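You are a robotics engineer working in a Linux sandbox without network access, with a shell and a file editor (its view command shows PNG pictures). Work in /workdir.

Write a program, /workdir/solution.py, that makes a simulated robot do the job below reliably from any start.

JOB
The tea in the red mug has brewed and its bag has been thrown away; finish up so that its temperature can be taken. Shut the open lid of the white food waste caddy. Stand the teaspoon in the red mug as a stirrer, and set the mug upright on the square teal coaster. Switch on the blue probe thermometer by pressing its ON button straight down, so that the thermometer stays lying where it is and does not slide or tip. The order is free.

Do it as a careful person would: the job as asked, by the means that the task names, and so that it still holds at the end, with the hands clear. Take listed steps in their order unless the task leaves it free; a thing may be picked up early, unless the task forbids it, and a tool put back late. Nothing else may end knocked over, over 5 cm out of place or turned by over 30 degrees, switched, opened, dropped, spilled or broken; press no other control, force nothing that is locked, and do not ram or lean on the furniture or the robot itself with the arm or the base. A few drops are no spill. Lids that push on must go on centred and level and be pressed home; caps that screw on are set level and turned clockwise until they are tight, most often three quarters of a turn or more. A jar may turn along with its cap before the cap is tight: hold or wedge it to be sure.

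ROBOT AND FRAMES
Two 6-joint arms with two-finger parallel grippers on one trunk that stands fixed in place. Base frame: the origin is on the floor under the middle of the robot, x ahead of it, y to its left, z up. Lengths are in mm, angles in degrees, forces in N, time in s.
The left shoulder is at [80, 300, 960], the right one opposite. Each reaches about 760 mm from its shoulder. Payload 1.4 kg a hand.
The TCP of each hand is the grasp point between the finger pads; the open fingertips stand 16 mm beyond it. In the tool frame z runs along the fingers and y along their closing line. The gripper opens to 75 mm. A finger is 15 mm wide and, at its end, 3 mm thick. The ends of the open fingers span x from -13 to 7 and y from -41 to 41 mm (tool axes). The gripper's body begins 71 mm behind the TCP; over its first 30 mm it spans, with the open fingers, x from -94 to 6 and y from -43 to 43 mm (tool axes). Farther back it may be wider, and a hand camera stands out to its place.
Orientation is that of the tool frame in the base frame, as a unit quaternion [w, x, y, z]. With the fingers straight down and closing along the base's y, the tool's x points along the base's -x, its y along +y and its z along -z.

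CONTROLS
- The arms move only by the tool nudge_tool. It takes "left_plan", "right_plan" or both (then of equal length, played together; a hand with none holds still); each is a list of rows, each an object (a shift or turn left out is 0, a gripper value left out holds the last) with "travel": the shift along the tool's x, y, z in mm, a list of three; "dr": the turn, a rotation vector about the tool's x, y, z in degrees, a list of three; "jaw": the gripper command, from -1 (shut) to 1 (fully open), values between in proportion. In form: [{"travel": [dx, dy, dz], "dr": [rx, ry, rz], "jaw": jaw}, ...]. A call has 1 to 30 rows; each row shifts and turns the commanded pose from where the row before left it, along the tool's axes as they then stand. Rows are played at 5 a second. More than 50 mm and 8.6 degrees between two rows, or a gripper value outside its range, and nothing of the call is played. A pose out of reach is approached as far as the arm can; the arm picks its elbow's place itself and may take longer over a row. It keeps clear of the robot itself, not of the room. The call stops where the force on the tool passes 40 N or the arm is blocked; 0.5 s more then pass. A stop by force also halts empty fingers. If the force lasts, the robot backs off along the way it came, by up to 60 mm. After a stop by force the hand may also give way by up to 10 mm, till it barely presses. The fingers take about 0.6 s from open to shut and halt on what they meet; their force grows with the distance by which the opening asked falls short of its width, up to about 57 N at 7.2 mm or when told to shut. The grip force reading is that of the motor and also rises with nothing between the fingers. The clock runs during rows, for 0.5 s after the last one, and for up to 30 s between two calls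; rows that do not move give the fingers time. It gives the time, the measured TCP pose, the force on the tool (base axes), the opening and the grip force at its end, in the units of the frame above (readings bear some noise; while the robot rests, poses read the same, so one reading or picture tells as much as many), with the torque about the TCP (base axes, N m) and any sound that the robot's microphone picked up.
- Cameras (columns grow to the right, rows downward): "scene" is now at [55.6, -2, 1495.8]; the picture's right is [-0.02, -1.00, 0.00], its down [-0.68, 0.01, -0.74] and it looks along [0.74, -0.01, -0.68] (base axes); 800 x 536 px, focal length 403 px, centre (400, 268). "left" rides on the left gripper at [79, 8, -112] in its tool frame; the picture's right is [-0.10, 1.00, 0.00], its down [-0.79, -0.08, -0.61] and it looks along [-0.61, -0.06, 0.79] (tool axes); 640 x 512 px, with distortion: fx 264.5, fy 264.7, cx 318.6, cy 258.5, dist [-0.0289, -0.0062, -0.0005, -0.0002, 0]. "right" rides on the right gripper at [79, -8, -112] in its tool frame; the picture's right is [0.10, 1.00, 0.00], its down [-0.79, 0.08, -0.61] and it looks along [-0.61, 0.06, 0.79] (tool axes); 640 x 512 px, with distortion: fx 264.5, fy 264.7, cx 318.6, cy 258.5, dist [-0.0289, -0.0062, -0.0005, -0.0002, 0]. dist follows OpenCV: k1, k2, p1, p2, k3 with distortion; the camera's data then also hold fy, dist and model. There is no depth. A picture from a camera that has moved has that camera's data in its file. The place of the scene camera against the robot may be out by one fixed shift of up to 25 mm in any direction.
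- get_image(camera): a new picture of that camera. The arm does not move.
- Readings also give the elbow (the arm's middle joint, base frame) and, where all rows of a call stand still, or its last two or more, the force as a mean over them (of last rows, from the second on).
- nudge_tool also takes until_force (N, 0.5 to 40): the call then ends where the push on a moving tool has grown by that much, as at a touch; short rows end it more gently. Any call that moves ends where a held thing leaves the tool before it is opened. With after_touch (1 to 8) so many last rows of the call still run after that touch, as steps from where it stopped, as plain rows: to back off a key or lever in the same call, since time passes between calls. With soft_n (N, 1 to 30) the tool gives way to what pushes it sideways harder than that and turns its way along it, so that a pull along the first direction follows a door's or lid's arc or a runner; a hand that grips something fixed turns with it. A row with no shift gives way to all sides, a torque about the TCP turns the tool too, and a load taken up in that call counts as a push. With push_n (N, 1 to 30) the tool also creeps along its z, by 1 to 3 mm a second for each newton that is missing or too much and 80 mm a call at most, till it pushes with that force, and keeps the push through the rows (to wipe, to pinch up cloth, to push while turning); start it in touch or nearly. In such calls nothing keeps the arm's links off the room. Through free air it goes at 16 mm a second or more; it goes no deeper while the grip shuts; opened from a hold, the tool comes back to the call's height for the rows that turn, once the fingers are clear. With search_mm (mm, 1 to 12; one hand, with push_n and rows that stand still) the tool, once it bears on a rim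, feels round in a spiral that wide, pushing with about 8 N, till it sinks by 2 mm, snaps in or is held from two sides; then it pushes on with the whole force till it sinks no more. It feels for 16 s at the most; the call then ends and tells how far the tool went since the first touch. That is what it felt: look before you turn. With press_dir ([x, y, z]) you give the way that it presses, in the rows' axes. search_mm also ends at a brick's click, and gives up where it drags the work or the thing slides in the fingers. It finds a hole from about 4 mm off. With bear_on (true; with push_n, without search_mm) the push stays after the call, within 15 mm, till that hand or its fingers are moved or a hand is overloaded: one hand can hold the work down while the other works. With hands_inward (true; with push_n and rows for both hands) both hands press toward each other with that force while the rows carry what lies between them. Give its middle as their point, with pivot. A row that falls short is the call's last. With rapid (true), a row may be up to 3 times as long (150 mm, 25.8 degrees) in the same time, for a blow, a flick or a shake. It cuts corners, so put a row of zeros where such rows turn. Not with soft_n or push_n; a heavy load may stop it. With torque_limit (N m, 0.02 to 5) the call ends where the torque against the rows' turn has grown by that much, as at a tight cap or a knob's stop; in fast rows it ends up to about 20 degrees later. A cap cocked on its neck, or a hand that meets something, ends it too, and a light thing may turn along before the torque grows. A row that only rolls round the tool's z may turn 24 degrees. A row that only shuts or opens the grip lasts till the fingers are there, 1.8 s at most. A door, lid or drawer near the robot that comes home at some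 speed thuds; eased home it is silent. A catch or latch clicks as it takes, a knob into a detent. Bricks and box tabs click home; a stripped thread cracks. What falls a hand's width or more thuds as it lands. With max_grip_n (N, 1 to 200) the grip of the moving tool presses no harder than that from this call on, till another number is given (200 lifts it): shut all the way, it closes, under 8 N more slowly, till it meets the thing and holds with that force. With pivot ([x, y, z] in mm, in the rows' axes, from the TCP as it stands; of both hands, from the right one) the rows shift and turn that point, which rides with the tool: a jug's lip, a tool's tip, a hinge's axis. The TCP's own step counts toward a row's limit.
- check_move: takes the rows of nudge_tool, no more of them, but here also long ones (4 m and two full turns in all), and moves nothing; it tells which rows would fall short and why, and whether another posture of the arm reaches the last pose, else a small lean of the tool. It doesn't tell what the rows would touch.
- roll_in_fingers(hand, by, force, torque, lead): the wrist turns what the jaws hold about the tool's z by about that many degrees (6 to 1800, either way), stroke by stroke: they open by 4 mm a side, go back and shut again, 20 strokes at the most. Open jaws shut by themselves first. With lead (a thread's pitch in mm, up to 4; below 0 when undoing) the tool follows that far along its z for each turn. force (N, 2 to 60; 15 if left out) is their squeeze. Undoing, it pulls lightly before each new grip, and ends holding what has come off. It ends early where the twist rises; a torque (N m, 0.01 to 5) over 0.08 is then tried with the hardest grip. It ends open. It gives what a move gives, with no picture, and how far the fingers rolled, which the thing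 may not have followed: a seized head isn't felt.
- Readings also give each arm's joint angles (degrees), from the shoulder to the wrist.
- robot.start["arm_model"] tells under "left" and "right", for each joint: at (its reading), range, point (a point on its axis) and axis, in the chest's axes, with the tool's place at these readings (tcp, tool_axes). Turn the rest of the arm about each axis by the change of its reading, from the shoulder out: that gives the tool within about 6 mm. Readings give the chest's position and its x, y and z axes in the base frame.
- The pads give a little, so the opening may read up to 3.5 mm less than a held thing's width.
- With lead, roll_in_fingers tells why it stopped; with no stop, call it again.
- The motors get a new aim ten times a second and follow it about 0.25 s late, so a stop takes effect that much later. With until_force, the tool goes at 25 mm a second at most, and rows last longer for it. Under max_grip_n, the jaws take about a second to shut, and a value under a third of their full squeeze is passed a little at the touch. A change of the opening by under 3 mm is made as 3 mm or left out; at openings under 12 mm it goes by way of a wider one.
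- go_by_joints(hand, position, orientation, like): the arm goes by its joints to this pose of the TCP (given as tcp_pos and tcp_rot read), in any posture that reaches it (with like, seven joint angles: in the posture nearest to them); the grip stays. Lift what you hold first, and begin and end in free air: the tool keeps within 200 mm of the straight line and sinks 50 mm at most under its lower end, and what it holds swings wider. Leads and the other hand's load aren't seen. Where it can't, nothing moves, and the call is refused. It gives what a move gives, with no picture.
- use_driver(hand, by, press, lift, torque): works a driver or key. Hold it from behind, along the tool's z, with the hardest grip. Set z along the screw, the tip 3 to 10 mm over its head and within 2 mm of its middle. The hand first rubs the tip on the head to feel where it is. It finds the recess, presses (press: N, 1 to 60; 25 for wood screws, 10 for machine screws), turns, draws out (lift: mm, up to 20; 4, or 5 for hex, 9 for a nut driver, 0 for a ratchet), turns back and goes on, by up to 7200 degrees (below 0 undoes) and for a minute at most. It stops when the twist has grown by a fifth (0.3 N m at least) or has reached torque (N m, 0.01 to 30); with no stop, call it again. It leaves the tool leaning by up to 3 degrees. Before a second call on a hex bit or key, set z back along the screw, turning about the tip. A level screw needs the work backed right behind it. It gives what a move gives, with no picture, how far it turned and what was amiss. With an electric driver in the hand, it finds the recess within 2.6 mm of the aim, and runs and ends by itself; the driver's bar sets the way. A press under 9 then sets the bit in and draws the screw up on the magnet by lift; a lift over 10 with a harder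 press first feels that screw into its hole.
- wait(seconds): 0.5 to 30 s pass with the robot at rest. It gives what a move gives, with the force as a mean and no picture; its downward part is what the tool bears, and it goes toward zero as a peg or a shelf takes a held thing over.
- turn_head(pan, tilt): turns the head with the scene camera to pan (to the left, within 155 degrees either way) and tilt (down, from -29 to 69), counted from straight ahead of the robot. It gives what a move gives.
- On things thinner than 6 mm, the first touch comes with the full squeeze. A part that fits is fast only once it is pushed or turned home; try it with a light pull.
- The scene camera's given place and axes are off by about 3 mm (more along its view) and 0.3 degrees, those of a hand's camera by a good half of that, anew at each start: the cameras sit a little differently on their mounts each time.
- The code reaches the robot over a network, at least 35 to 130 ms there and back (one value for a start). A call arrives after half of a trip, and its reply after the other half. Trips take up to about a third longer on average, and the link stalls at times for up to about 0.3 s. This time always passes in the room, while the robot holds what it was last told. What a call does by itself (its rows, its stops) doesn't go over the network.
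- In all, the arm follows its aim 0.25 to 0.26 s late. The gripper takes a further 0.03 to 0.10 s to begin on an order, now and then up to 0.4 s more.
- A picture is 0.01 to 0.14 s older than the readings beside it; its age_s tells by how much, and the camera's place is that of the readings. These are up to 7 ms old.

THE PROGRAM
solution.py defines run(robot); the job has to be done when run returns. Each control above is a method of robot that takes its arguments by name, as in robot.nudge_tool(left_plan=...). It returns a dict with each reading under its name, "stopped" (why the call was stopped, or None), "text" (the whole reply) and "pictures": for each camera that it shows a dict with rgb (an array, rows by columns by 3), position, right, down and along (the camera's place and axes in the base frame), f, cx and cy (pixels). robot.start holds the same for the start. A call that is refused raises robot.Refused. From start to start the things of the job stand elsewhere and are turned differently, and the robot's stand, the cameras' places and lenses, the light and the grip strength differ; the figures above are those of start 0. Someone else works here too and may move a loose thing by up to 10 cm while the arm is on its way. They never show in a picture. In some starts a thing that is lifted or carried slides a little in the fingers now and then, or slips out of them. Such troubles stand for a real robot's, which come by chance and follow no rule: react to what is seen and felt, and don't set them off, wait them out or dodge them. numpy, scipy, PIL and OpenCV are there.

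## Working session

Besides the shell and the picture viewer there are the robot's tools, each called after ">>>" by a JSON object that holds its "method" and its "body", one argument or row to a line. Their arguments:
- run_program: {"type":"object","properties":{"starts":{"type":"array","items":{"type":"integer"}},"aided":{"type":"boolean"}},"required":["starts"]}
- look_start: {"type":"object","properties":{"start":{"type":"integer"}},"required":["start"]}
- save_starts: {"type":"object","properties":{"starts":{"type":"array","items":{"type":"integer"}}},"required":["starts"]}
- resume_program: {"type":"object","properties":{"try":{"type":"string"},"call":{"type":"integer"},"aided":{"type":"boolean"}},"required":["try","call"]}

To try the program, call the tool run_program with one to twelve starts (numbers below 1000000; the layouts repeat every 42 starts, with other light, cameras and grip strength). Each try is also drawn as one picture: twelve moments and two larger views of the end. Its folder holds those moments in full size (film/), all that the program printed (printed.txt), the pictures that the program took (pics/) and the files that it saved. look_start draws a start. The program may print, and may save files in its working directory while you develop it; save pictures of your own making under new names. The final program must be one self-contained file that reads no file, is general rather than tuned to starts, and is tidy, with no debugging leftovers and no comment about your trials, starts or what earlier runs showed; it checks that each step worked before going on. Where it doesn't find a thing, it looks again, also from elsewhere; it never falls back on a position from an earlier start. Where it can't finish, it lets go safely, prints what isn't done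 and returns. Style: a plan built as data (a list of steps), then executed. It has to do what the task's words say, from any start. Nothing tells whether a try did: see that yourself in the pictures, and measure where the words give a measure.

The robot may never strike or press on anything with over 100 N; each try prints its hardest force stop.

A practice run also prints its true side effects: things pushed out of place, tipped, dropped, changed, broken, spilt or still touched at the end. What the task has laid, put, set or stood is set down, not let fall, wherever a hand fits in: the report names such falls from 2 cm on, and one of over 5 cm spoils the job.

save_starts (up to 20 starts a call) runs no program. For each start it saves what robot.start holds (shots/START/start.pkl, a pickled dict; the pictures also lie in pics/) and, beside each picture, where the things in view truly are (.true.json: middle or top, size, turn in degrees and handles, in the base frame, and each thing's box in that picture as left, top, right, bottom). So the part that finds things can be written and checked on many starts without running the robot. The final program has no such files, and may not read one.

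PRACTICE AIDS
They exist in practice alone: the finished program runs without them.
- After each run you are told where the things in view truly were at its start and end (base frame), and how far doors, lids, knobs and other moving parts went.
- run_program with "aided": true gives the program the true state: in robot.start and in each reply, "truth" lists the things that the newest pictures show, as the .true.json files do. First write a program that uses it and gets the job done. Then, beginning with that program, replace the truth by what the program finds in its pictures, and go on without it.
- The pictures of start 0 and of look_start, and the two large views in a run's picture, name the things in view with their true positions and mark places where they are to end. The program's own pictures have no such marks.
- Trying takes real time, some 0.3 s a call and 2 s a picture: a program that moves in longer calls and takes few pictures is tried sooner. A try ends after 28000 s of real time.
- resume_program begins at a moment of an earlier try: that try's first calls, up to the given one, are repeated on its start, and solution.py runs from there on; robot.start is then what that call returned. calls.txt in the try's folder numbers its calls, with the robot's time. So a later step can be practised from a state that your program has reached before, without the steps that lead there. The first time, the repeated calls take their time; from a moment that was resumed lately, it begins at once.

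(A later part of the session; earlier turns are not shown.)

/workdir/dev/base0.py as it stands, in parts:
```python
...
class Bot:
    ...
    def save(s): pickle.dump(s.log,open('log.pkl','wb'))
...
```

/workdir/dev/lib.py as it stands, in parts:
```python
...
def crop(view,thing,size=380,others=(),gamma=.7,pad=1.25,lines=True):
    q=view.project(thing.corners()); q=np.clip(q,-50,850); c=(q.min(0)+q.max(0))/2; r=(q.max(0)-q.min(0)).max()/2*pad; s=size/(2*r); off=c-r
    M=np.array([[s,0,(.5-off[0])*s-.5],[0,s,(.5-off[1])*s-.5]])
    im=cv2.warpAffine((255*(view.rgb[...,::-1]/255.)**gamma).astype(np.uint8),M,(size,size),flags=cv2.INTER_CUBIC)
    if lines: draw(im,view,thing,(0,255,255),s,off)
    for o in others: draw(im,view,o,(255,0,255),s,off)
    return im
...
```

>>> {"method": "run_program", "body": {
  "starts": [12601,12603,12605,12607,12609,12614,12616,12619,12622,12625,12630,12639]
}}

```text
start 12601: the program ran to its end; ended at 337 s after 163 calls; force stops 0; side effects: none; picture: runs/048_start12601/film.png
truly, at the start (base frame, mm): caddy lid middle [708.0, 300.0, 1155.0], turned to 75.0 degrees (shut 0.0, open 75.0); probe thermometer button middle [486.0, -87.0, 918.0], slid to -0.0 (shut 0.0, open 3.0); teaspoon middle [466.0, 67.0, 905.0], turned 143.0 degrees; mug middle [607.0, -5.0, 946.0], turned 71.0 degrees; coaster middle [643.0, -228.0, 903.0], turned -83.0 degrees; probe thermometer middle [432.0, -161.0, 908.0], turned -126.0 degrees; food waste caddy middle [660.0, 300.0, 1008.0], turned -90.0 degrees; cleaning cloth middle [521.0, 615.0, 906.0], its own corners [[493.0, 742.0, 904.0], [458.0, 506.0, 904.0], [461.0, 505.0, 906.0], [495.0, 739.0, 906.0]], 56% lying open
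truly, at the end (base frame, mm): caddy lid middle [659.0, 300.0, 1145.0], turned to -0.0 degrees (shut 0.0, open 75.0); probe thermometer button middle [486.0, -87.0, 918.0], slid to -0.0 (shut 0.0, open 3.0); teaspoon middle [665.0, -218.0, 975.0], turned -169.0 degrees; mug middle [657.0, -217.0, 952.0], turned 36.0 degrees; coaster middle [643.0, -228.0, 903.0], turned -83.0 degrees; probe thermometer middle [432.0, -161.0, 908.0], turned -126.0 degrees; cleaning cloth middle [521.0, 615.0, 906.0], its own corners [[493.0, 742.0, 904.0], [458.0, 506.0, 904.0], [461.0, 505.0, 906.0], [495.0, 739.0, 906.0]], 56% lying open; food waste caddy middle [660.0, 300.0, 1008.0], turned -90.0 degrees
truly, parts that move: caddy lid turns from 0 (shut) to 75 (open) degrees: 75 at the start, -0 to 75 on the way, -0 at the end; probe thermometer button slides from 0 (shut) to 3 (open) mm: -0 at the start, -0 to 3 on the way, -0 at the end; end cupboard door turns from 0 (shut) to 105 (open) degrees: 0 at the start, 0 to 0 on the way, 0 at the end
The job is done.

start 12603: the program ran to its end; ended at 342 s after 160 calls; force stops 0; side effects: none; picture: runs/048_start12603/film.png
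truly, at the start (base frame, mm): caddy lid middle [708.0, 250.0, 1155.0], turned to 75.0 degrees (shut 0.0, open 75.0); probe thermometer button middle [439.0, -166.0, 918.0], slid to -0.0 (shut 0.0, open 3.0); teaspoon middle [488.0, 111.0, 905.0], turned -42.0 degrees; mug middle [661.0, -84.0, 946.0], turned 162.0 degrees; coaster middle [650.0, -289.0, 903.0], turned 14.0 degrees; probe thermometer middle [476.0, -250.0, 908.0], turned -66.0 degrees; cleaning cloth middle [521.0, 565.0, 906.0], its own corners [[493.0, 692.0, 904.0], [458.0, 456.0, 904.0], [461.0, 455.0, 906.0], [495.0, 689.0, 906.0]], 56% lying open; food waste caddy middle [660.0, 250.0, 1008.0], turned -90.0 degrees; dishwasher door middle [430.0, 500.0, 520.0], turned to -0.0 degrees (shut 0.0, open 88.0); end cupboard door middle [409.0, -87.0, 511.0], turned to 0.0 degrees (shut 0.0, open 105.0)
truly, at the end (base frame, mm): caddy lid middle [659.0, 250.0, 1145.0], turned to -0.0 degrees (shut 0.0, open 75.0); probe thermometer button middle [440.0, -166.0, 918.0], slid to -0.0 (shut 0.0, open 3.0); teaspoon middle [670.0, -287.0, 972.0], turned 180.0 degrees; mug middle [638.0, -276.0, 952.0], turned 138.0 degrees; coaster middle [650.0, -289.0, 903.0], turned 15.0 degrees; probe thermometer middle [476.0, -250.0, 908.0], turned -67.0 degrees; cleaning cloth middle [521.0, 565.0, 906.0], its own corners [[493.0, 692.0, 904.0], [458.0, 456.0, 904.0], [461.0, 455.0, 906.0], [495.0, 689.0, 906.0]], 56% lying open; food waste caddy middle [660.0, 250.0, 1008.0], turned -90.0 degrees
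truly, parts that move: caddy lid turns from 0 (shut) to 75 (open) degrees: 75 at the start, -0 to 75 on the way, -0 at the end; probe thermometer button slides from 0 (shut) to 3 (open) mm: -0 at the start, -0 to 3 on the way, -0 at the end; dishwasher door turns from 0 (shut) to 88 (open) degrees: -0 at the start, -0 to -0 on the way, -0 at the end; end cupboard door turns from 0 (shut) to 105 (open) degrees: 0 at the start, 0 to 0 on the way, 0 at the end
The job is done.

start 12605: the program ran to its end; ended at 481 s after 229 calls; force stops 0; side effects: none; picture: runs/048_start12605/film.png
truly, at the start (base frame, mm): caddy lid middle [708.0, 200.0, 1155.0], turned to 75.0 degrees (shut 0.0, open 75.0); probe thermometer button middle [445.0, -316.0, 918.0], slid to -0.0 (shut 0.0, open 3.0); teaspoon middle [432.0, 138.0, 905.0], turned -22.0 degrees; mug middle [634.0, -41.0, 946.0], turned -167.0 degrees; coaster middle [605.0, -207.0, 903.0], turned -110.0 degrees; probe thermometer middle [451.0, -225.0, 908.0], turned 86.0 degrees; cleaning cloth middle [521.0, 515.0, 906.0], its own corners [[493.0, 642.0, 904.0], [458.0, 406.0, 904.0], [461.0, 405.0, 906.0], [495.0, 639.0, 906.0]], 56% lying open; food waste caddy middle [660.0, 200.0, 1008.0], turned -90.0 degrees; dishwasher door middle [430.0, 450.0, 520.0], turned to -0.0 degrees (shut 0.0, open 88.0); end cupboard door middle [409.0, -137.0, 511.0], turned to 0.0 degrees (shut 0.0, open 105.0)
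truly, at the end (base frame, mm): caddy lid middle [660.0, 200.0, 1145.0], turned to -0.0 degrees (shut 0.0, open 75.0); probe thermometer button middle [445.0, -316.0, 918.0], slid to -0.0 (shut 0.0, open 3.0); teaspoon middle [588.0, -217.0, 972.0], turned 19.0 degrees; mug middle [588.0, -217.0, 952.0], turned -156.0 degrees; coaster middle [605.0, -207.0, 903.0], turned -110.0 degrees; probe thermometer middle [451.0, -225.0, 908.0], turned 86.0 degrees; cleaning cloth middle [521.0, 515.0, 906.0], its own corners [[493.0, 642.0, 904.0], [458.0, 406.0, 904.0], [461.0, 405.0, 906.0], [495.0, 639.0, 906.0]], 56% lying open
truly, parts that move: caddy lid turns from 0 (shut) to 75 (open) degrees: 75 at the start, -0 to 75 on the way, -0 at the end; probe thermometer button slides from 0 (shut) to 3 (open) mm: -0 at the start, -0 to 3 on the way, -0 at the end; dishwasher door turns from 0 (shut) to 88 (open) degrees: -0 at the start, -0 to -0 on the way, -0 at the end; end cupboard door turns from 0 (shut) to 105 (open) degrees: 0 at the start, 0 to 0 on the way, 0 at the end
While trying to set the mug on the coaster: the right arm was stopped (stopped in row 4 (right hand): the held thing left the tool; the commanded pose is now the measured one)
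While trying to stand the teaspoon in the mug: the left arm was stopped (stopped in row 10 (left hand): the held thing left the tool; the commanded pose is now the measured one)
The job is done.

start 12607: the program ran to its end; ended at 546 s after 221 calls; force stops 0; side effects: none; picture: runs/048_start12607/film.png
truly, at the start (base frame, mm): caddy lid middle [758.0, 250.0, 1155.0], turned to 75.0 degrees (shut 0.0, open 75.0); probe thermometer button middle [538.0, -48.0, 918.0], slid to -0.0 (shut 0.0, open 3.0); teaspoon middle [453.0, 20.0, 905.0], turned 120.0 degrees; mug middle [710.0, 94.0, 946.0], turned -176.0 degrees; coaster middle [699.0, -172.0, 903.0], turned 59.0 degrees; probe thermometer middle [541.0, -139.0, 908.0], turned -88.0 degrees; cleaning cloth middle [571.0, 565.0, 906.0], its own corners [[543.0, 692.0, 904.0], [508.0, 456.0, 904.0], [511.0, 455.0, 906.0], [545.0, 689.0, 906.0]], 56% lying open; food waste caddy middle [710.0, 250.0, 1008.0], turned -90.0 degrees
truly, at the end (base frame, mm): caddy lid middle [709.0, 250.0, 1145.0], turned to -0.0 degrees (shut 0.0, open 75.0); probe thermometer button middle [534.0, -48.0, 918.0], slid to -0.0 (shut 0.0, open 3.0); teaspoon middle [532.0, -205.0, 905.0], turned 95.0 degrees; mug middle [703.0, -151.0, 952.0], turned 79.0 degrees; coaster middle [699.0, -172.0, 903.0], turned 59.0 degrees; probe thermometer middle [543.0, -139.0, 908.0], turned -85.0 degrees; cleaning cloth middle [571.0, 565.0, 906.0], its own corners [[543.0, 692.0, 904.0], [508.0, 456.0, 904.0], [511.0, 455.0, 906.0], [545.0, 689.0, 906.0]], 56% lying open
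truly, parts that move: caddy lid turns from 0 (shut) to 75 (open) degrees: 75 at the start, -0 to 75 on the way, -0 at the end; probe thermometer button slides from 0 (shut) to 3 (open) mm: -0 at the start, -0 to 3 on the way, -0 at the end; end cupboard door turns from 0 (shut) to 105 (open) degrees: 0 at the start, 0 to 0 on the way, 0 at the end
While trying to stand the teaspoon in the mug: the right arm was stopped (stopped in row 8 (right hand): the held thing left the tool; the commanded pose is now the measured one)
While trying to stand the teaspoon in the mug: no grasp takes the spoon where it has to go
While trying to stand the teaspoon in the mug: no grasp takes the spoon where it has to go
While trying to stand the teaspoon in the mug: no grasp takes the spoon where it has to go
While trying to stand the teaspoon in the mug: no grasp takes the spoon where it has to go
While trying to stand the teaspoon in the mug: no grasp takes the spoon where it has to go
While trying to stand the teaspoon in the mug: no grasp takes the spoon where it has to go
While trying to stand the teaspoon in the mug: no grasp takes the spoon where it has to go
While trying to stand the teaspoon in the mug: no grasp takes the spoon where it has to go
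Not done: stand the teaspoon in the mug

start 12609: the program ran to its end; ended at 321 s after 165 calls; force stops 0; side effects: none; picture: runs/048_start12609/film.png
truly, at the start (base frame, mm): caddy lid middle [708.0, 150.0, 1155.0], turned to 75.0 degrees (shut 0.0, open 75.0); probe thermometer button middle [468.0, -240.0, 918.0], slid to -0.0 (shut 0.0, open 3.0); teaspoon middle [514.0, -95.0, 905.0], turned -172.0 degrees; mug middle [649.0, -180.0, 946.0], turned -106.0 degrees; coaster middle [628.0, -397.0, 903.0], turned 149.0 degrees; probe thermometer middle [428.0, -323.0, 908.0], turned -116.0 degrees; cleaning cloth middle [521.0, 465.0, 906.0], its own corners [[493.0, 592.0, 904.0], [458.0, 356.0, 904.0], [461.0, 355.0, 906.0], [495.0, 589.0, 906.0]], 56% lying open; dishwasher door middle [430.0, 400.0, 520.0], turned to -0.0 degrees (shut 0.0, open 88.0); food waste caddy middle [660.0, 150.0, 1008.0], turned -90.0 degrees; end cupboard door middle [409.0, -187.0, 511.0], turned to 0.0 degrees (shut 0.0, open 105.0)
truly, at the end (base frame, mm): caddy lid middle [659.0, 150.0, 1145.0], turned to -0.0 degrees (shut 0.0, open 75.0); probe thermometer button middle [468.0, -240.0, 918.0], slid to -0.0 (shut 0.0, open 3.0); teaspoon middle [651.0, -398.0, 972.0], turned 170.0 degrees; mug middle [620.0, -410.0, 952.0], turned -127.0 degrees; coaster middle [628.0, -397.0, 903.0], turned 149.0 degrees; probe thermometer middle [428.0, -323.0, 908.0], turned -116.0 degrees; cleaning cloth middle [521.0, 465.0, 906.0], its own corners [[493.0, 592.0, 904.0], [458.0, 356.0, 904.0], [461.0, 355.0, 906.0], [495.0, 589.0, 906.0]], 56% lying open
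truly, parts that move: caddy lid turns from 0 (shut) to 75 (open) degrees: 75 at the start, -0 to 75 on the way, -0 at the end; probe thermometer button slides from 0 (shut) to 3 (open) mm: -0 at the start, -0 to 3 on the way, -0 at the end; dishwasher door turns from 0 (shut) to 88 (open) degrees: -0 at the start, -0 to -0 on the way, -0 at the end; end cupboard door turns from 0 (shut) to 105 (open) degrees: 0 at the start, 0 to 0 on the way, 0 at the end
The job is done.

start 12614: the program ran to its end; ended at 382 s after 175 calls; force stops 0; side effects: none; picture: runs/048_start12614/film.png
truly, at the start (base frame, mm): caddy lid middle [708.0, 200.0, 1155.0], turned to 75.0 degrees (shut 0.0, open 75.0); probe thermometer button middle [541.0, -285.0, 918.0], slid to -0.0 (shut 0.0, open 3.0); teaspoon middle [429.0, 122.0, 905.0], turned 110.0 degrees; mug middle [657.0, -22.0, 946.0], turned 113.0 degrees; coaster middle [670.0, -298.0, 903.0], turned 73.0 degrees; probe thermometer middle [497.0, -205.0, 908.0], turned 119.0 degrees; cleaning cloth middle [521.0, 515.0, 906.0], its own corners [[493.0, 642.0, 904.0], [458.0, 406.0, 904.0], [461.0, 405.0, 906.0], [495.0, 639.0, 906.0]], 56% lying open; food waste caddy middle [660.0, 200.0, 1008.0], turned -90.0 degrees; dishwasher door middle [430.0, 450.0, 520.0], turned to -0.0 degrees (shut 0.0, open 88.0); end cupboard door middle [409.0, -137.0, 511.0], turned to 0.0 degrees (shut 0.0, open 105.0)
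truly, at the end (base frame, mm): caddy lid middle [659.0, 200.0, 1145.0], turned to -0.0 degrees (shut 0.0, open 75.0); probe thermometer button middle [541.0, -285.0, 918.0], slid to -0.0 (shut 0.0, open 3.0); teaspoon middle [654.0, -294.0, 972.0], turned 0.0 degrees; mug middle [669.0, -277.0, 952.0], turned 99.0 degrees; coaster middle [670.0, -298.0, 903.0], turned 73.0 degrees; probe thermometer middle [497.0, -205.0, 908.0], turned 119.0 degrees; cleaning cloth middle [521.0, 515.0, 906.0], its own corners [[493.0, 642.0, 904.0], [458.0, 406.0, 904.0], [461.0, 405.0, 906.0], [495.0, 639.0, 906.0]], 56% lying open
truly, parts that move: caddy lid turns from 0 (shut) to 75 (open) degrees: 75 at the start, -0 to 75 on the way, -0 at the end; probe thermometer button slides from 0 (shut) to 3 (open) mm: -0 at the start, -0 to 3 on the way, -0 at the end; dishwasher door turns from 0 (shut) to 88 (open) degrees: -0 at the start, -0 to -0 on the way, -0 at the end; end cupboard door turns from 0 (shut) to 105 (open) degrees: 0 at the start, 0 to 0 on the way, 0 at the end
While trying to set the mug on the coaster: the mug is not where it was
While trying to stand the teaspoon in the mug: the spoon is not where it was
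The job is done.

start 12616: the program ran to its end; ended at 402 s after 188 calls; force stops 0; side effects: none; picture: runs/048_start12616/film.png
truly, at the start (base frame, mm): caddy lid middle [708.0, 250.0, 1155.0], turned to 75.0 degrees (shut 0.0, open 75.0); probe thermometer button middle [495.0, -121.0, 918.0], slid to -0.0 (shut 0.0, open 3.0); teaspoon middle [511.0, 32.0, 905.0], turned 62.0 degrees; mug middle [629.0, 30.0, 946.0], turned -94.0 degrees; coaster middle [626.0, -307.0, 903.0], turned 119.0 degrees; probe thermometer middle [459.0, -205.0, 908.0], turned -113.0 degrees; cleaning cloth middle [521.0, 565.0, 906.0], its own corners [[493.0, 692.0, 904.0], [458.0, 456.0, 904.0], [461.0, 455.0, 906.0], [495.0, 689.0, 906.0]], 56% lying open; food waste caddy middle [660.0, 250.0, 1008.0], turned -90.0 degrees; dishwasher door middle [430.0, 500.0, 520.0], turned to -0.0 degrees (shut 0.0, open 88.0); end cupboard door middle [409.0, -87.0, 511.0], turned to 0.0 degrees (shut 0.0, open 105.0)
truly, at the end (base frame, mm): caddy lid middle [659.0, 250.0, 1145.0], turned to -0.0 degrees (shut 0.0, open 75.0); probe thermometer button middle [495.0, -121.0, 918.0], slid to -0.0 (shut 0.0, open 3.0); teaspoon middle [651.0, -296.0, 975.0], turned -180.0 degrees; mug middle [611.0, -302.0, 952.0], turned -179.0 degrees; coaster middle [627.0, -306.0, 903.0], turned 119.0 degrees; probe thermometer middle [459.0, -205.0, 908.0], turned -113.0 degrees; cleaning cloth middle [521.0, 565.0, 906.0], its own corners [[493.0, 692.0, 904.0], [458.0, 456.0, 904.0], [461.0, 455.0, 906.0], [495.0, 689.0, 906.0]], 56% lying open; food waste caddy middle [660.0, 250.0, 1008.0], turned -90.0 degrees
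truly, parts that move: caddy lid turns from 0 (shut) to 75 (open) degrees: 75 at the start, -0 to 75 on the way, -0 at the end; probe thermometer button slides from 0 (shut) to 3 (open) mm: -0 at the start, -0 to 3 on the way, -0 at the end; dishwasher door turns from 0 (shut) to 88 (open) degrees: -0 at the start, -0 to -0 on the way, -0 at the end; end cupboard door turns from 0 (shut) to 105 (open) degrees: 0 at the start, 0 to 0 on the way, 0 at the end
The job is done.

start 12619: the program ran to its end; ended at 483 s after 233 calls; force stops 0; side effects: none; picture: runs/048_start12619/film.png
truly, at the start (base frame, mm): caddy lid middle [758.0, 250.0, 1155.0], turned to 75.0 degrees (shut 0.0, open 75.0); probe thermometer button middle [508.0, -132.0, 918.0], slid to -0.0 (shut 0.0, open 3.0); teaspoon middle [605.0, 71.0, 905.0], turned 160.0 degrees; mug middle [758.0, 44.0, 946.0], turned -58.0 degrees; coaster middle [701.0, -297.0, 903.0], turned 96.0 degrees; probe thermometer middle [507.0, -223.0, 908.0], turned -90.0 degrees; cleaning cloth middle [571.0, 565.0, 906.0], its own corners [[543.0, 692.0, 904.0], [508.0, 456.0, 904.0], [511.0, 455.0, 906.0], [545.0, 689.0, 906.0]], 56% lying open; food waste caddy middle [710.0, 250.0, 1008.0], turned -90.0 degrees
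truly, at the end (base frame, mm): caddy lid middle [710.0, 250.0, 1145.0], turned to -0.0 degrees (shut 0.0, open 75.0); probe thermometer button middle [507.0, -132.0, 918.0], slid to -0.0 (shut 0.0, open 3.0); teaspoon middle [732.0, -288.0, 976.0], turned -175.0 degrees; mug middle [693.0, -307.0, 952.0], turned -134.0 degrees; coaster middle [702.0, -297.0, 903.0], turned 96.0 degrees; probe thermometer middle [507.0, -224.0, 908.0], turned -90.0 degrees; cleaning cloth middle [571.0, 565.0, 906.0], its own corners [[543.0, 692.0, 904.0], [508.0, 456.0, 904.0], [511.0, 455.0, 906.0], [545.0, 689.0, 906.0]], 56% lying open
truly, parts that move: caddy lid turns from 0 (shut) to 75 (open) degrees: 75 at the start, -0 to 75 on the way, -0 at the end; probe thermometer button slides from 0 (shut) to 3 (open) mm: -0 at the start, -0 to 3 on the way, -0 at the end; end cupboard door turns from 0 (shut) to 105 (open) degrees: 0 at the start, 0 to 0 on the way, 0 at the end
The job is done.

start 12622: the program ran to its end; ended at 489 s after 238 calls; force stops 0; side effects: none; picture: runs/048_start12622/film.png
truly, at the start (base frame, mm): caddy lid middle [758.0, 350.0, 1155.0], turned to 75.0 degrees (shut 0.0, open 75.0); probe thermometer button middle [430.0, -108.0, 918.0], slid to -0.0 (shut 0.0, open 3.0); teaspoon middle [600.0, 119.0, 905.0], turned -168.0 degrees; mug middle [728.0, 167.0, 946.0], turned 93.0 degrees; coaster middle [743.0, -64.0, 903.0], turned -55.0 degrees; probe thermometer middle [491.0, -40.0, 908.0], turned 48.0 degrees; food waste caddy middle [710.0, 350.0, 1008.0], turned -90.0 degrees
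truly, at the end (base frame, mm): caddy lid middle [709.0, 349.0, 1145.0], turned to -0.0 degrees (shut 0.0, open 75.0); probe thermometer button middle [430.0, -108.0, 918.0], slid to -0.0 (shut 0.0, open 3.0); teaspoon middle [736.0, -65.0, 968.0], turned 19.0 degrees; mug middle [733.0, -50.0, 952.0], turned 142.0 degrees; coaster middle [743.0, -64.0, 903.0], turned -55.0 degrees; probe thermometer middle [491.0, -40.0, 908.0], turned 48.0 degrees; cleaning cloth middle [571.0, 665.0, 906.0], its own corners [[543.0, 792.0, 904.0], [508.0, 556.0, 904.0], [511.0, 555.0, 906.0], [545.0, 789.0, 906.0]], 56% lying open
truly, parts that move: caddy lid turns from 0 (shut) to 75 (open) degrees: 75 at the start, -0 to 75 on the way, -0 at the end; probe thermometer button slides from 0 (shut) to 3 (open) mm: -0 at the start, -0 to 3 on the way, -0 at the end; end cupboard door turns from 0 (shut) to 105 (open) degrees: 0 at the start, 0 to 0 on the way, 0 at the end
The job is done.

start 12625: the program ran to its end; ended at 337 s after 163 calls; force stops 0; side effects: none; picture: runs/048_start12625/film.png
truly, at the start (base frame, mm): caddy lid middle [708.0, 200.0, 1155.0], turned to 75.0 degrees (shut 0.0, open 75.0); probe thermometer button middle [584.0, -232.0, 918.0], slid to -0.0 (shut 0.0, open 3.0); teaspoon middle [419.0, 27.0, 905.0], turned -99.0 degrees; mug middle [657.0, -38.0, 946.0], turned -44.0 degrees; coaster middle [691.0, -319.0, 903.0], turned 29.0 degrees; probe thermometer middle [500.0, -197.0, 908.0], turned 158.0 degrees; cleaning cloth middle [521.0, 515.0, 906.0], its own corners [[493.0, 642.0, 904.0], [458.0, 406.0, 904.0], [461.0, 405.0, 906.0], [495.0, 639.0, 906.0]], 56% lying open; food waste caddy middle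 [660.0, 200.0, 1008.0], turned -90.0 degrees; dishwasher door middle [430.0, 450.0, 520.0], turned to -0.0 degrees (shut 0.0, open 88.0); end cupboard door middle [409.0, -137.0, 511.0], turned to 0.0 degrees (shut 0.0, open 105.0)
truly, at the end (base frame, mm): caddy lid middle [659.0, 200.0, 1145.0], turned to -0.0 degrees (shut 0.0, open 75.0); probe thermometer button middle [584.0, -232.0, 918.0], slid to -0.0 (shut 0.0, open 3.0); teaspoon middle [715.0, -315.0, 972.0], turned -180.0 degrees; mug middle [700.0, -333.0, 952.0], turned -77.0 degrees; coaster middle [691.0, -319.0, 903.0], turned 29.0 degrees; probe thermometer middle [500.0, -197.0, 908.0], turned 157.0 degrees; cleaning cloth middle [521.0, 515.0, 906.0], its own corners [[493.0, 642.0, 904.0], [458.0, 406.0, 904.0], [461.0, 405.0, 906.0], [495.0, 639.0, 906.0]], 56% lying open
truly, parts that move: caddy lid turns from 0 (shut) to 75 (open) degrees: 75 at the start, -0 to 75 on the way, -0 at the end; probe thermometer button slides from 0 (shut) to 3 (open) mm: -0 at the start, -0 to 3 on the way, -0 at the end; dishwasher door turns from 0 (shut) to 88 (open) degrees: -0 at the start, -0 to -0 on the way, -0 at the end; end cupboard door turns from 0 (shut) to 105 (open) degrees: 0 at the start, 0 to 0 on the way, 0 at the end
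The job is done.

start 12630: the program ran to its end; ended at 425 s after 197 calls; force stops 0; side effects: none; picture: runs/048_start12630/film.png
truly, at the start (base frame, mm): caddy lid middle [708.0, 300.0, 1155.0], turned to 75.0 degrees (shut 0.0, open 75.0); probe thermometer button middle [383.0, -156.0, 918.0], slid to -0.0 (shut 0.0, open 3.0); teaspoon middle [436.0, 8.0, 905.0], turned 29.0 degrees; mug middle [592.0, -53.0, 946.0], turned 45.0 degrees; coaster middle [695.0, -242.0, 903.0], turned 9.0 degrees; probe thermometer middle [472.0, -177.0, 908.0], turned -13.0 degrees; food waste caddy middle [660.0, 300.0, 1008.0], turned -90.0 degrees; cleaning cloth middle [521.0, 615.0, 906.0], its own corners [[493.0, 742.0, 904.0], [458.0, 506.0, 904.0], [461.0, 505.0, 906.0], [495.0, 739.0, 906.0]], 56% lying open
truly, at the end (base frame, mm): caddy lid middle [659.0, 300.0, 1145.0], turned to -0.0 degrees (shut 0.0, open 75.0); probe thermometer button middle [383.0, -156.0, 918.0], slid to -0.0 (shut 0.0, open 3.0); teaspoon middle [682.0, -232.0, 973.0], turned 0.0 degrees; mug middle [721.0, -239.0, 952.0], turned -11.0 degrees; coaster middle [697.0, -240.0, 903.0], turned 10.0 degrees; probe thermometer middle [472.0, -177.0, 908.0], turned -13.0 degrees; cleaning cloth middle [521.0, 615.0, 906.0], its own corners [[493.0, 742.0, 904.0], [458.0, 506.0, 904.0], [461.0, 505.0, 906.0], [495.0, 739.0, 906.0]], 56% lying open; food waste caddy middle [660.0, 300.0, 1008.0], turned -90.0 degrees
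truly, parts that move: caddy lid turns from 0 (shut) to 75 (open) degrees: 75 at the start, -0 to 75 on the way, -0 at the end; probe thermometer button slides from 0 (shut) to 3 (open) mm: -0 at the start, -0 to 3 on the way, -0 at the end; end cupboard door turns from 0 (shut) to 105 (open) degrees: 0 at the start, 0 to 0 on the way, 0 at the end
While trying to stand the teaspoon in the mug: the spoon is not where it was
The job is done.

start 12639: the program ran to its end; ended at 343 s after 166 calls; force stops 0; side effects: none; picture: runs/048_start12639/film.png
truly, at the start (base frame, mm): caddy lid middle [708.0, 150.0, 1155.0], turned to 75.0 degrees (shut 0.0, open 75.0); probe thermometer button middle [498.0, -236.0, 918.0], slid to -0.0 (shut 0.0, open 3.0); teaspoon middle [415.0, -37.0, 905.0], turned 64.0 degrees; mug middle [562.0, -81.0, 946.0], turned -46.0 degrees; coaster middle [606.0, -224.0, 903.0], turned 102.0 degrees; probe thermometer middle [436.0, -303.0, 908.0], turned -133.0 degrees; cleaning cloth middle [521.0, 465.0, 906.0], its own corners [[493.0, 592.0, 904.0], [458.0, 356.0, 904.0], [461.0, 355.0, 906.0], [495.0, 589.0, 906.0]], 56% lying open; dishwasher door middle [430.0, 400.0, 520.0], turned to -0.0 degrees (shut 0.0, open 88.0); food waste caddy middle [660.0, 150.0, 1008.0], turned -90.0 degrees; end cupboard door middle [409.0, -187.0, 511.0], turned to 0.0 degrees (shut 0.0, open 105.0)
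truly, at the end (base frame, mm): caddy lid middle [660.0, 150.0, 1145.0], turned to -0.0 degrees (shut 0.0, open 75.0); probe thermometer button middle [498.0, -236.0, 918.0], slid to -0.0 (shut 0.0, open 3.0); teaspoon middle [632.0, -210.0, 976.0], turned -162.0 degrees; mug middle [610.0, -239.0, 952.0], turned -85.0 degrees; coaster middle [606.0, -224.0, 903.0], turned 102.0 degrees; probe thermometer middle [436.0, -303.0, 908.0], turned -133.0 degrees; cleaning cloth middle [521.0, 465.0, 906.0], its own corners [[493.0, 592.0, 904.0], [458.0, 356.0, 904.0], [461.0, 355.0, 906.0], [495.0, 589.0, 906.0]], 56% lying open
truly, parts that move: caddy lid turns from 0 (shut) to 75 (open) degrees: 75 at the start, -0 to 75 on the way, -0 at the end; probe thermometer button slides from 0 (shut) to 3 (open) mm: -0 at the start, -0 to 3 on the way, -0 at the end; dishwasher door turns from 0 (shut) to 88 (open) degrees: -0 at the start, -0 to -0 on the way, -0 at the end; end cupboard door turns from 0 (shut) to 105 (open) degrees: 0 at the start, 0 to 0 on the way, 0 at the end
The job is done.
```

```bash
cd /workdir && ls runs/048_start12607/pics/*.png | xargs -n1 basename | tr '\n' ' ' | tail -c 900; echo; sed -n 76,153p src/20_things.py; python3 - <<'E'
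from PIL import Image, ImageDraw
import glob,os
fs=sorted(glob.glob('runs/048_start12607/pics/*.png'))
sel=fs[-36:-24]
W=Image.new('RGB',(4*400,3*320))
for i,f in enumerate(sel):
    im=Image.open(f).convert('RGB')
    if 'scene' in f: im=im.crop((340,170,590,370))
    im=im.resize((400,320),Image.LANCZOS); ImageDraw.Draw(im).text((4,4),os.path.basename(f),fill=(0,255,0))
    W.paste(im,((i%4)*400,(i//4)*320))
W.save('/tmp/s.png')
E
```

```text
022_scene.png 023_scene.png 024_scene.png 025_scene.png 026_scene.png 027_scene.png 028_scene.png 031_right.png 038_left.png 051_scene.png 054_right.png 065_scene.png 067_left.png 070_scene.png 072_left.png 075_scene.png 077_right.png 081_left.png 085_left.png 093_left.png 096_left.png 097_scene.png 106_scene.png 108_right.png 112_left.png 117_right.png 125_right.png 128_right.png 129_scene.png 137_scene.png 139_right.png 141_scene.png 143_left.png 148_right.png 157_right.png 160_right.png 161_scene.png 168_scene.png 170_right.png 173_right.png 181_right.png 186_scene.png 188_right.png 190_right.png 192_scene.png 194_right.png 196_scene.png 198_right.png 200_scene.png 202_right.png 204_scene.png 206_right.png 209_right.png 228_scene.png 230_left.png 232_scene.png 234_right.png 236_scene.png 238_right.png 240_scene.png 242_right.png 244_scene.png 246_right.png 248_scene.png 250_right.png 


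MUG_HEIGHT, MUG_FLOOR, MUG_FOOT, MUG_WEIGHT = 92.0, 6.0, 37.0, 4.5
COASTER_HEIGHT, OFF_COASTER = 6.0, 24.0
SPOON_TIP = np.array([67.0, 0.0, 7.0])
BUTTON = np.array([-34.0, 0.0, 21.0])
HINGE = np.array([30.0, 0.0, 218.0])
LID_OPEN = 75.0
STIRRER_ROOM = block([-52, -52, MUG_HEIGHT], [52, 52, 140], 52)
LID_TAB, LID_TOP = np.array([-118.0, 0.0, 11.0]), np.array([-68.0, 0.0, 57.0])


def make_mug():
    """Its x points to the handle."""
    handle = tube("red", 5.5, [(39, 75), (61, 75), (72, 66), (72, 33), (61, 20), (39, 19)])
    body = [Part("red", disc(MUG_FOOT, 0), disc(39, 4), disc(39, MUG_HEIGHT)),
            Part("white", disc(35, MUG_HEIGHT - 1), disc(35, MUG_HEIGHT + 0.1))]
    blocks = [block([-39, -39, 0], [39, 39, MUG_HEIGHT], 39), block([39, -6, 14], [78, 6, 81])]
    foot = [[x, y, 10, 11] for x, y, _ in 30 * along(range(0, 360, 30))]
    return Thing("mug", body + handle, blocks, foot + [[0, 0, 70, 40], [62, 0, 30, 16], [62, 0, 65, 16]])


def make_coaster():
    low, high = [-47.5, -47.5, 0], [47.5, 47.5, COASTER_HEIGHT]
    return Thing("coaster", [Part("teal", box([-47.5, -47.5, 5], high))], [block(low, high)])


def make_thermometer():
    """Its origin lies under the middle of the body, and its x points along the probe."""
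    body = [ring(50 - inset, 16 - inset, 4 - inset / 2, z) for z, inset in ((0, 3), (3, 0), (13, 0), (16, 3))]
    parts = [Part("blue", *body), Part("white", disc(8, 16, BUTTON[0]), disc(8, BUTTON[2], BUTTON[0]))]
    return Thing("thermometer", parts + tube("steel", 1.8, [(50, 8), (163, 8)]),
                 [block([-50, -16, 0], [50, 16, 21]), block([50, -2, 0], [165, 2, 10])])


def make_spoon():
    """Its x points from the handle to the bowl."""
    stations = [(-67, 2, 2), (-64, 4.5, 2), (-55, 6, 2), (10, 3, 8), (27, 3, 7)]
    handle = [[x, side * half, z - under] for x, half, z in stations for side in (-1, 1) for under in (0, 1.5)]
    bowl = disc(1, 0) * [21.5, 14, 0] + [45.5, 0, 7]
    parts = [Part("steel", handle[:16]), Part("steel", handle[12:]), Part("steel", bowl, [[45, 0, 0]])]
    balls = [[-60, 0, 4, 8], [-30, 0, 4, 7], [-5, 0, 6, 7], [20, 0, 6, 8], [50, 0, 5, 17]]
    return Thing("spoon", parts, [block([-67, -6, 0], [25, 6, 9]), block([24, -14, 0], [67, 14, 9], 12)], balls)


def make_caddy():
    """Its x points to the back."""
    parts = [Part("white", ring(50, 74, 16, 0), ring(63, 89, 25, 176)),
             Part("green", ring(64, 91, 26, 176), ring(67, 93, 26, 215)),
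             Part("inside", ring(64, 90, 24, 214), ring(64, 90, 24, 215.1)),
             Part("covered", box([25, -95, 214], [68, 95, 218]))]
    return Thing("caddy", parts, [block([-58, -83, 0], [58, 83, 100], 18), block([-67, -93, 100], [67, 93, 218], 18)])


def make_lid():
    """Its origin lies on the hinge, and its tab points along -x."""
    parts = [Part("grey", ring(66, 93, 30, 0, -30), ring(62, 94, 30, 29, -30), ring(59, 76, 27, 56, -30)),
             Part("white", ring(57, 63, 10, 49, -36), ring(53, 60, 10, 60, -36)),
             Part("grey", box([-118, -27, 0], [-95, 27, 11])),
             Part("shade", ring(66, 93, 30, -0.1, -30), ring(66, 93, 30, 0.1, -30)),
             Part("shade", box([-118, -27, -0.1], [-95, 27, 0.1]))]
    return Thing("lid", parts, [block([-96, -94, 0], [36, 94, 60], 20), block([-118, -27, 0], [-95, 27, 11])])


def lid_pose(angle):
    """The lid's axes in the caddy's, when it stands open by the angle."""
    return Pose(HINGE, turn(1, angle))


def make_room(front, caddy):
    """The worktop with its front edge, and the wall, the cupboard and the trunk around the work."""
    home = Pose(np.zeros(3), np.eye(3))
    walls = [block([front + 600, -2000, 0], [3000, 2000, 3000]),
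             block([front + 300, -2000, 0], [3000, caddy.pose.pos[1] - 650, 3000]),
             block([front + 280, -2000, 1360], [3000, 2000, 3000]),
             block([-200, -160, 0], [150, 160, 1600])]
    return [Thing("worktop", [], [block([front, -2000, 0], [3000, 2000, WORKTOP])]).at(home),
            Thing("walls", [], walls).at(home)]
```

View /tmp/s.png

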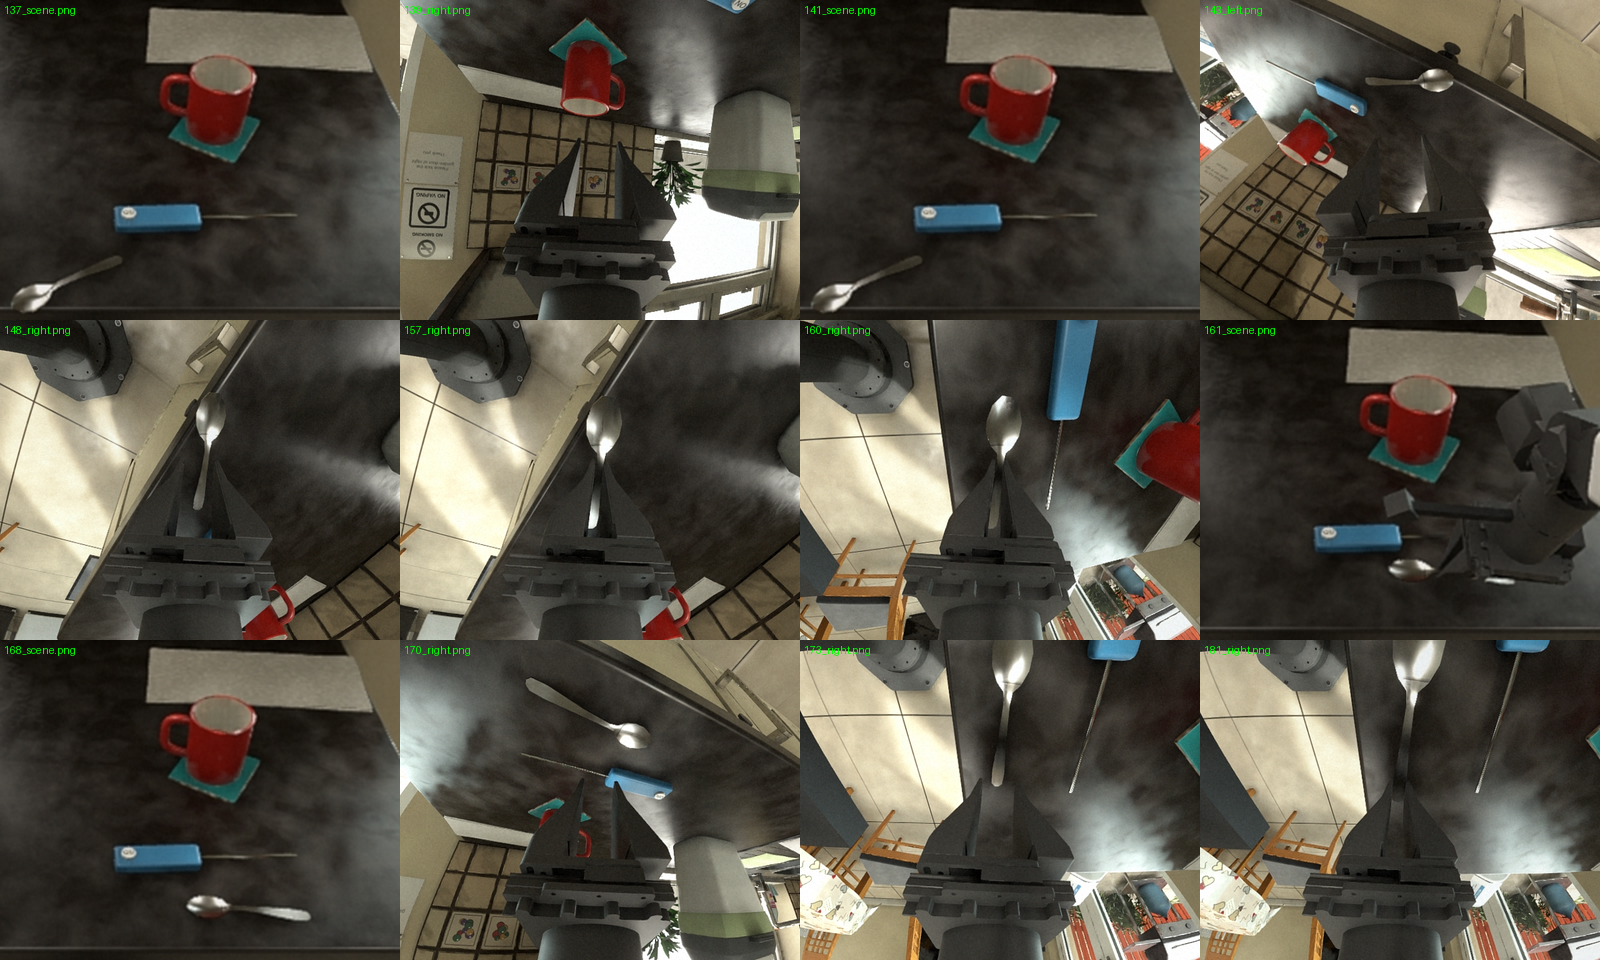

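```bash
cd /workdir && cat dev/t_plan.py; python3 - <<'E'
from PIL import Image, ImageDraw
import os
sel=['186_scene','188_right','190_right','206_right','248_scene','250_right']
W=Image.new('RGB',(3*520,2*416))
for i,n in enumerate(sel):
    im=Image.open(f'runs/048_start12607/pics/{n}.png').convert('RGB')
    if 'scene' in n: im=im.crop((400,230,560,358))
    im=im.resize((520,416),Image.LANCZOS); ImageDraw.Draw(im).text((4,4),n,fill=(0,255,0))
    W.paste(im,((i%3)*520,(i//3)*416))
W.save('/tmp/s.png')
E
```

```text
exec(open('/workdir/dev/lib.py').read())
def world(s):
    st=pickle.load(open(f'shots/{s}/start.pkl','rb')); T=truth_poses(json.load(open(f'shots/{s}/pics/000_scene.true.json'))['things'])
    class R: start=st
    K=Kitchen(R)
    for n,t in K.things.items():
        if n!='lid': t.pose=lying(*T[n][:4])+np.array([float(sys.argv[2]) if len(sys.argv)>2 else 0,0,0])
    K.things['lid'].pose=K.things['caddy'].pose@lid_pose(0)
    K.front=T['caddy'][0]-285; K.room=make_room(K.front,K.things['caddy']); return K
def fake_move(K,thing,handling,move,target):
    if move is None: raise Trouble('x')
    hand,grasp,place,entry,final=move
    if final and thing.name=='mug' and K.shortfall: K.log+=f' SHORT{K.shortfall:.0f}'
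    a=thing.pose@grasp.tool; b=place@grasp.tool
    K.log+=f" {hand.side[0].upper()}({grasp.tool.pos[0]:.0f},p{180-a.tilt:.0f}{'' if grasp.lifts else ' drag'}{' short' if grasp.opening==36 else ''}{' handle' if grasp.opening==40 else ''}{' cant%.0f'%((30-grasp.opening)*4) if grasp.opening<30 else ''} e{hand.angles(a)[2]:.0f}/{hand.angles(b)[2]:.0f})"+(f">p{180-b.tilt:.0f}" if final else f">{place.pos[0]:.0f},{place.pos[1]:.0f},{place.yaw:.0f}")
    hand.load=thing,grasp.tool.undone(); hand.opening=10; hand.follow=lambda *a,**k:None; entry=entry*grasp.lifts
    hand.here=hand.angles(a+handling.height*UP*grasp.lifts)
    try:
        if place.tilt>40: K.travel(hand,b+entry)
    except Trouble as e: K.log+=' NOWAY'
    hand.load=None; thing.pose=place; K.final=final
make_move=fake_move
if len(sys.argv)>1:
  for s in eval(sys.argv[1]):
    K=world(s); K.log=f'{s:2d}'; t=time.time()
    for act in (move_mug,move_spoon):
        K.final=False; K.log+=' |'
        try:
            for i in range(4):
                act(K)
                if K.final: break
        except Trouble as e: K.log+=' FAIL'
    print(K.log,'%.0fs'%(time.time()-t),flush=True)
```

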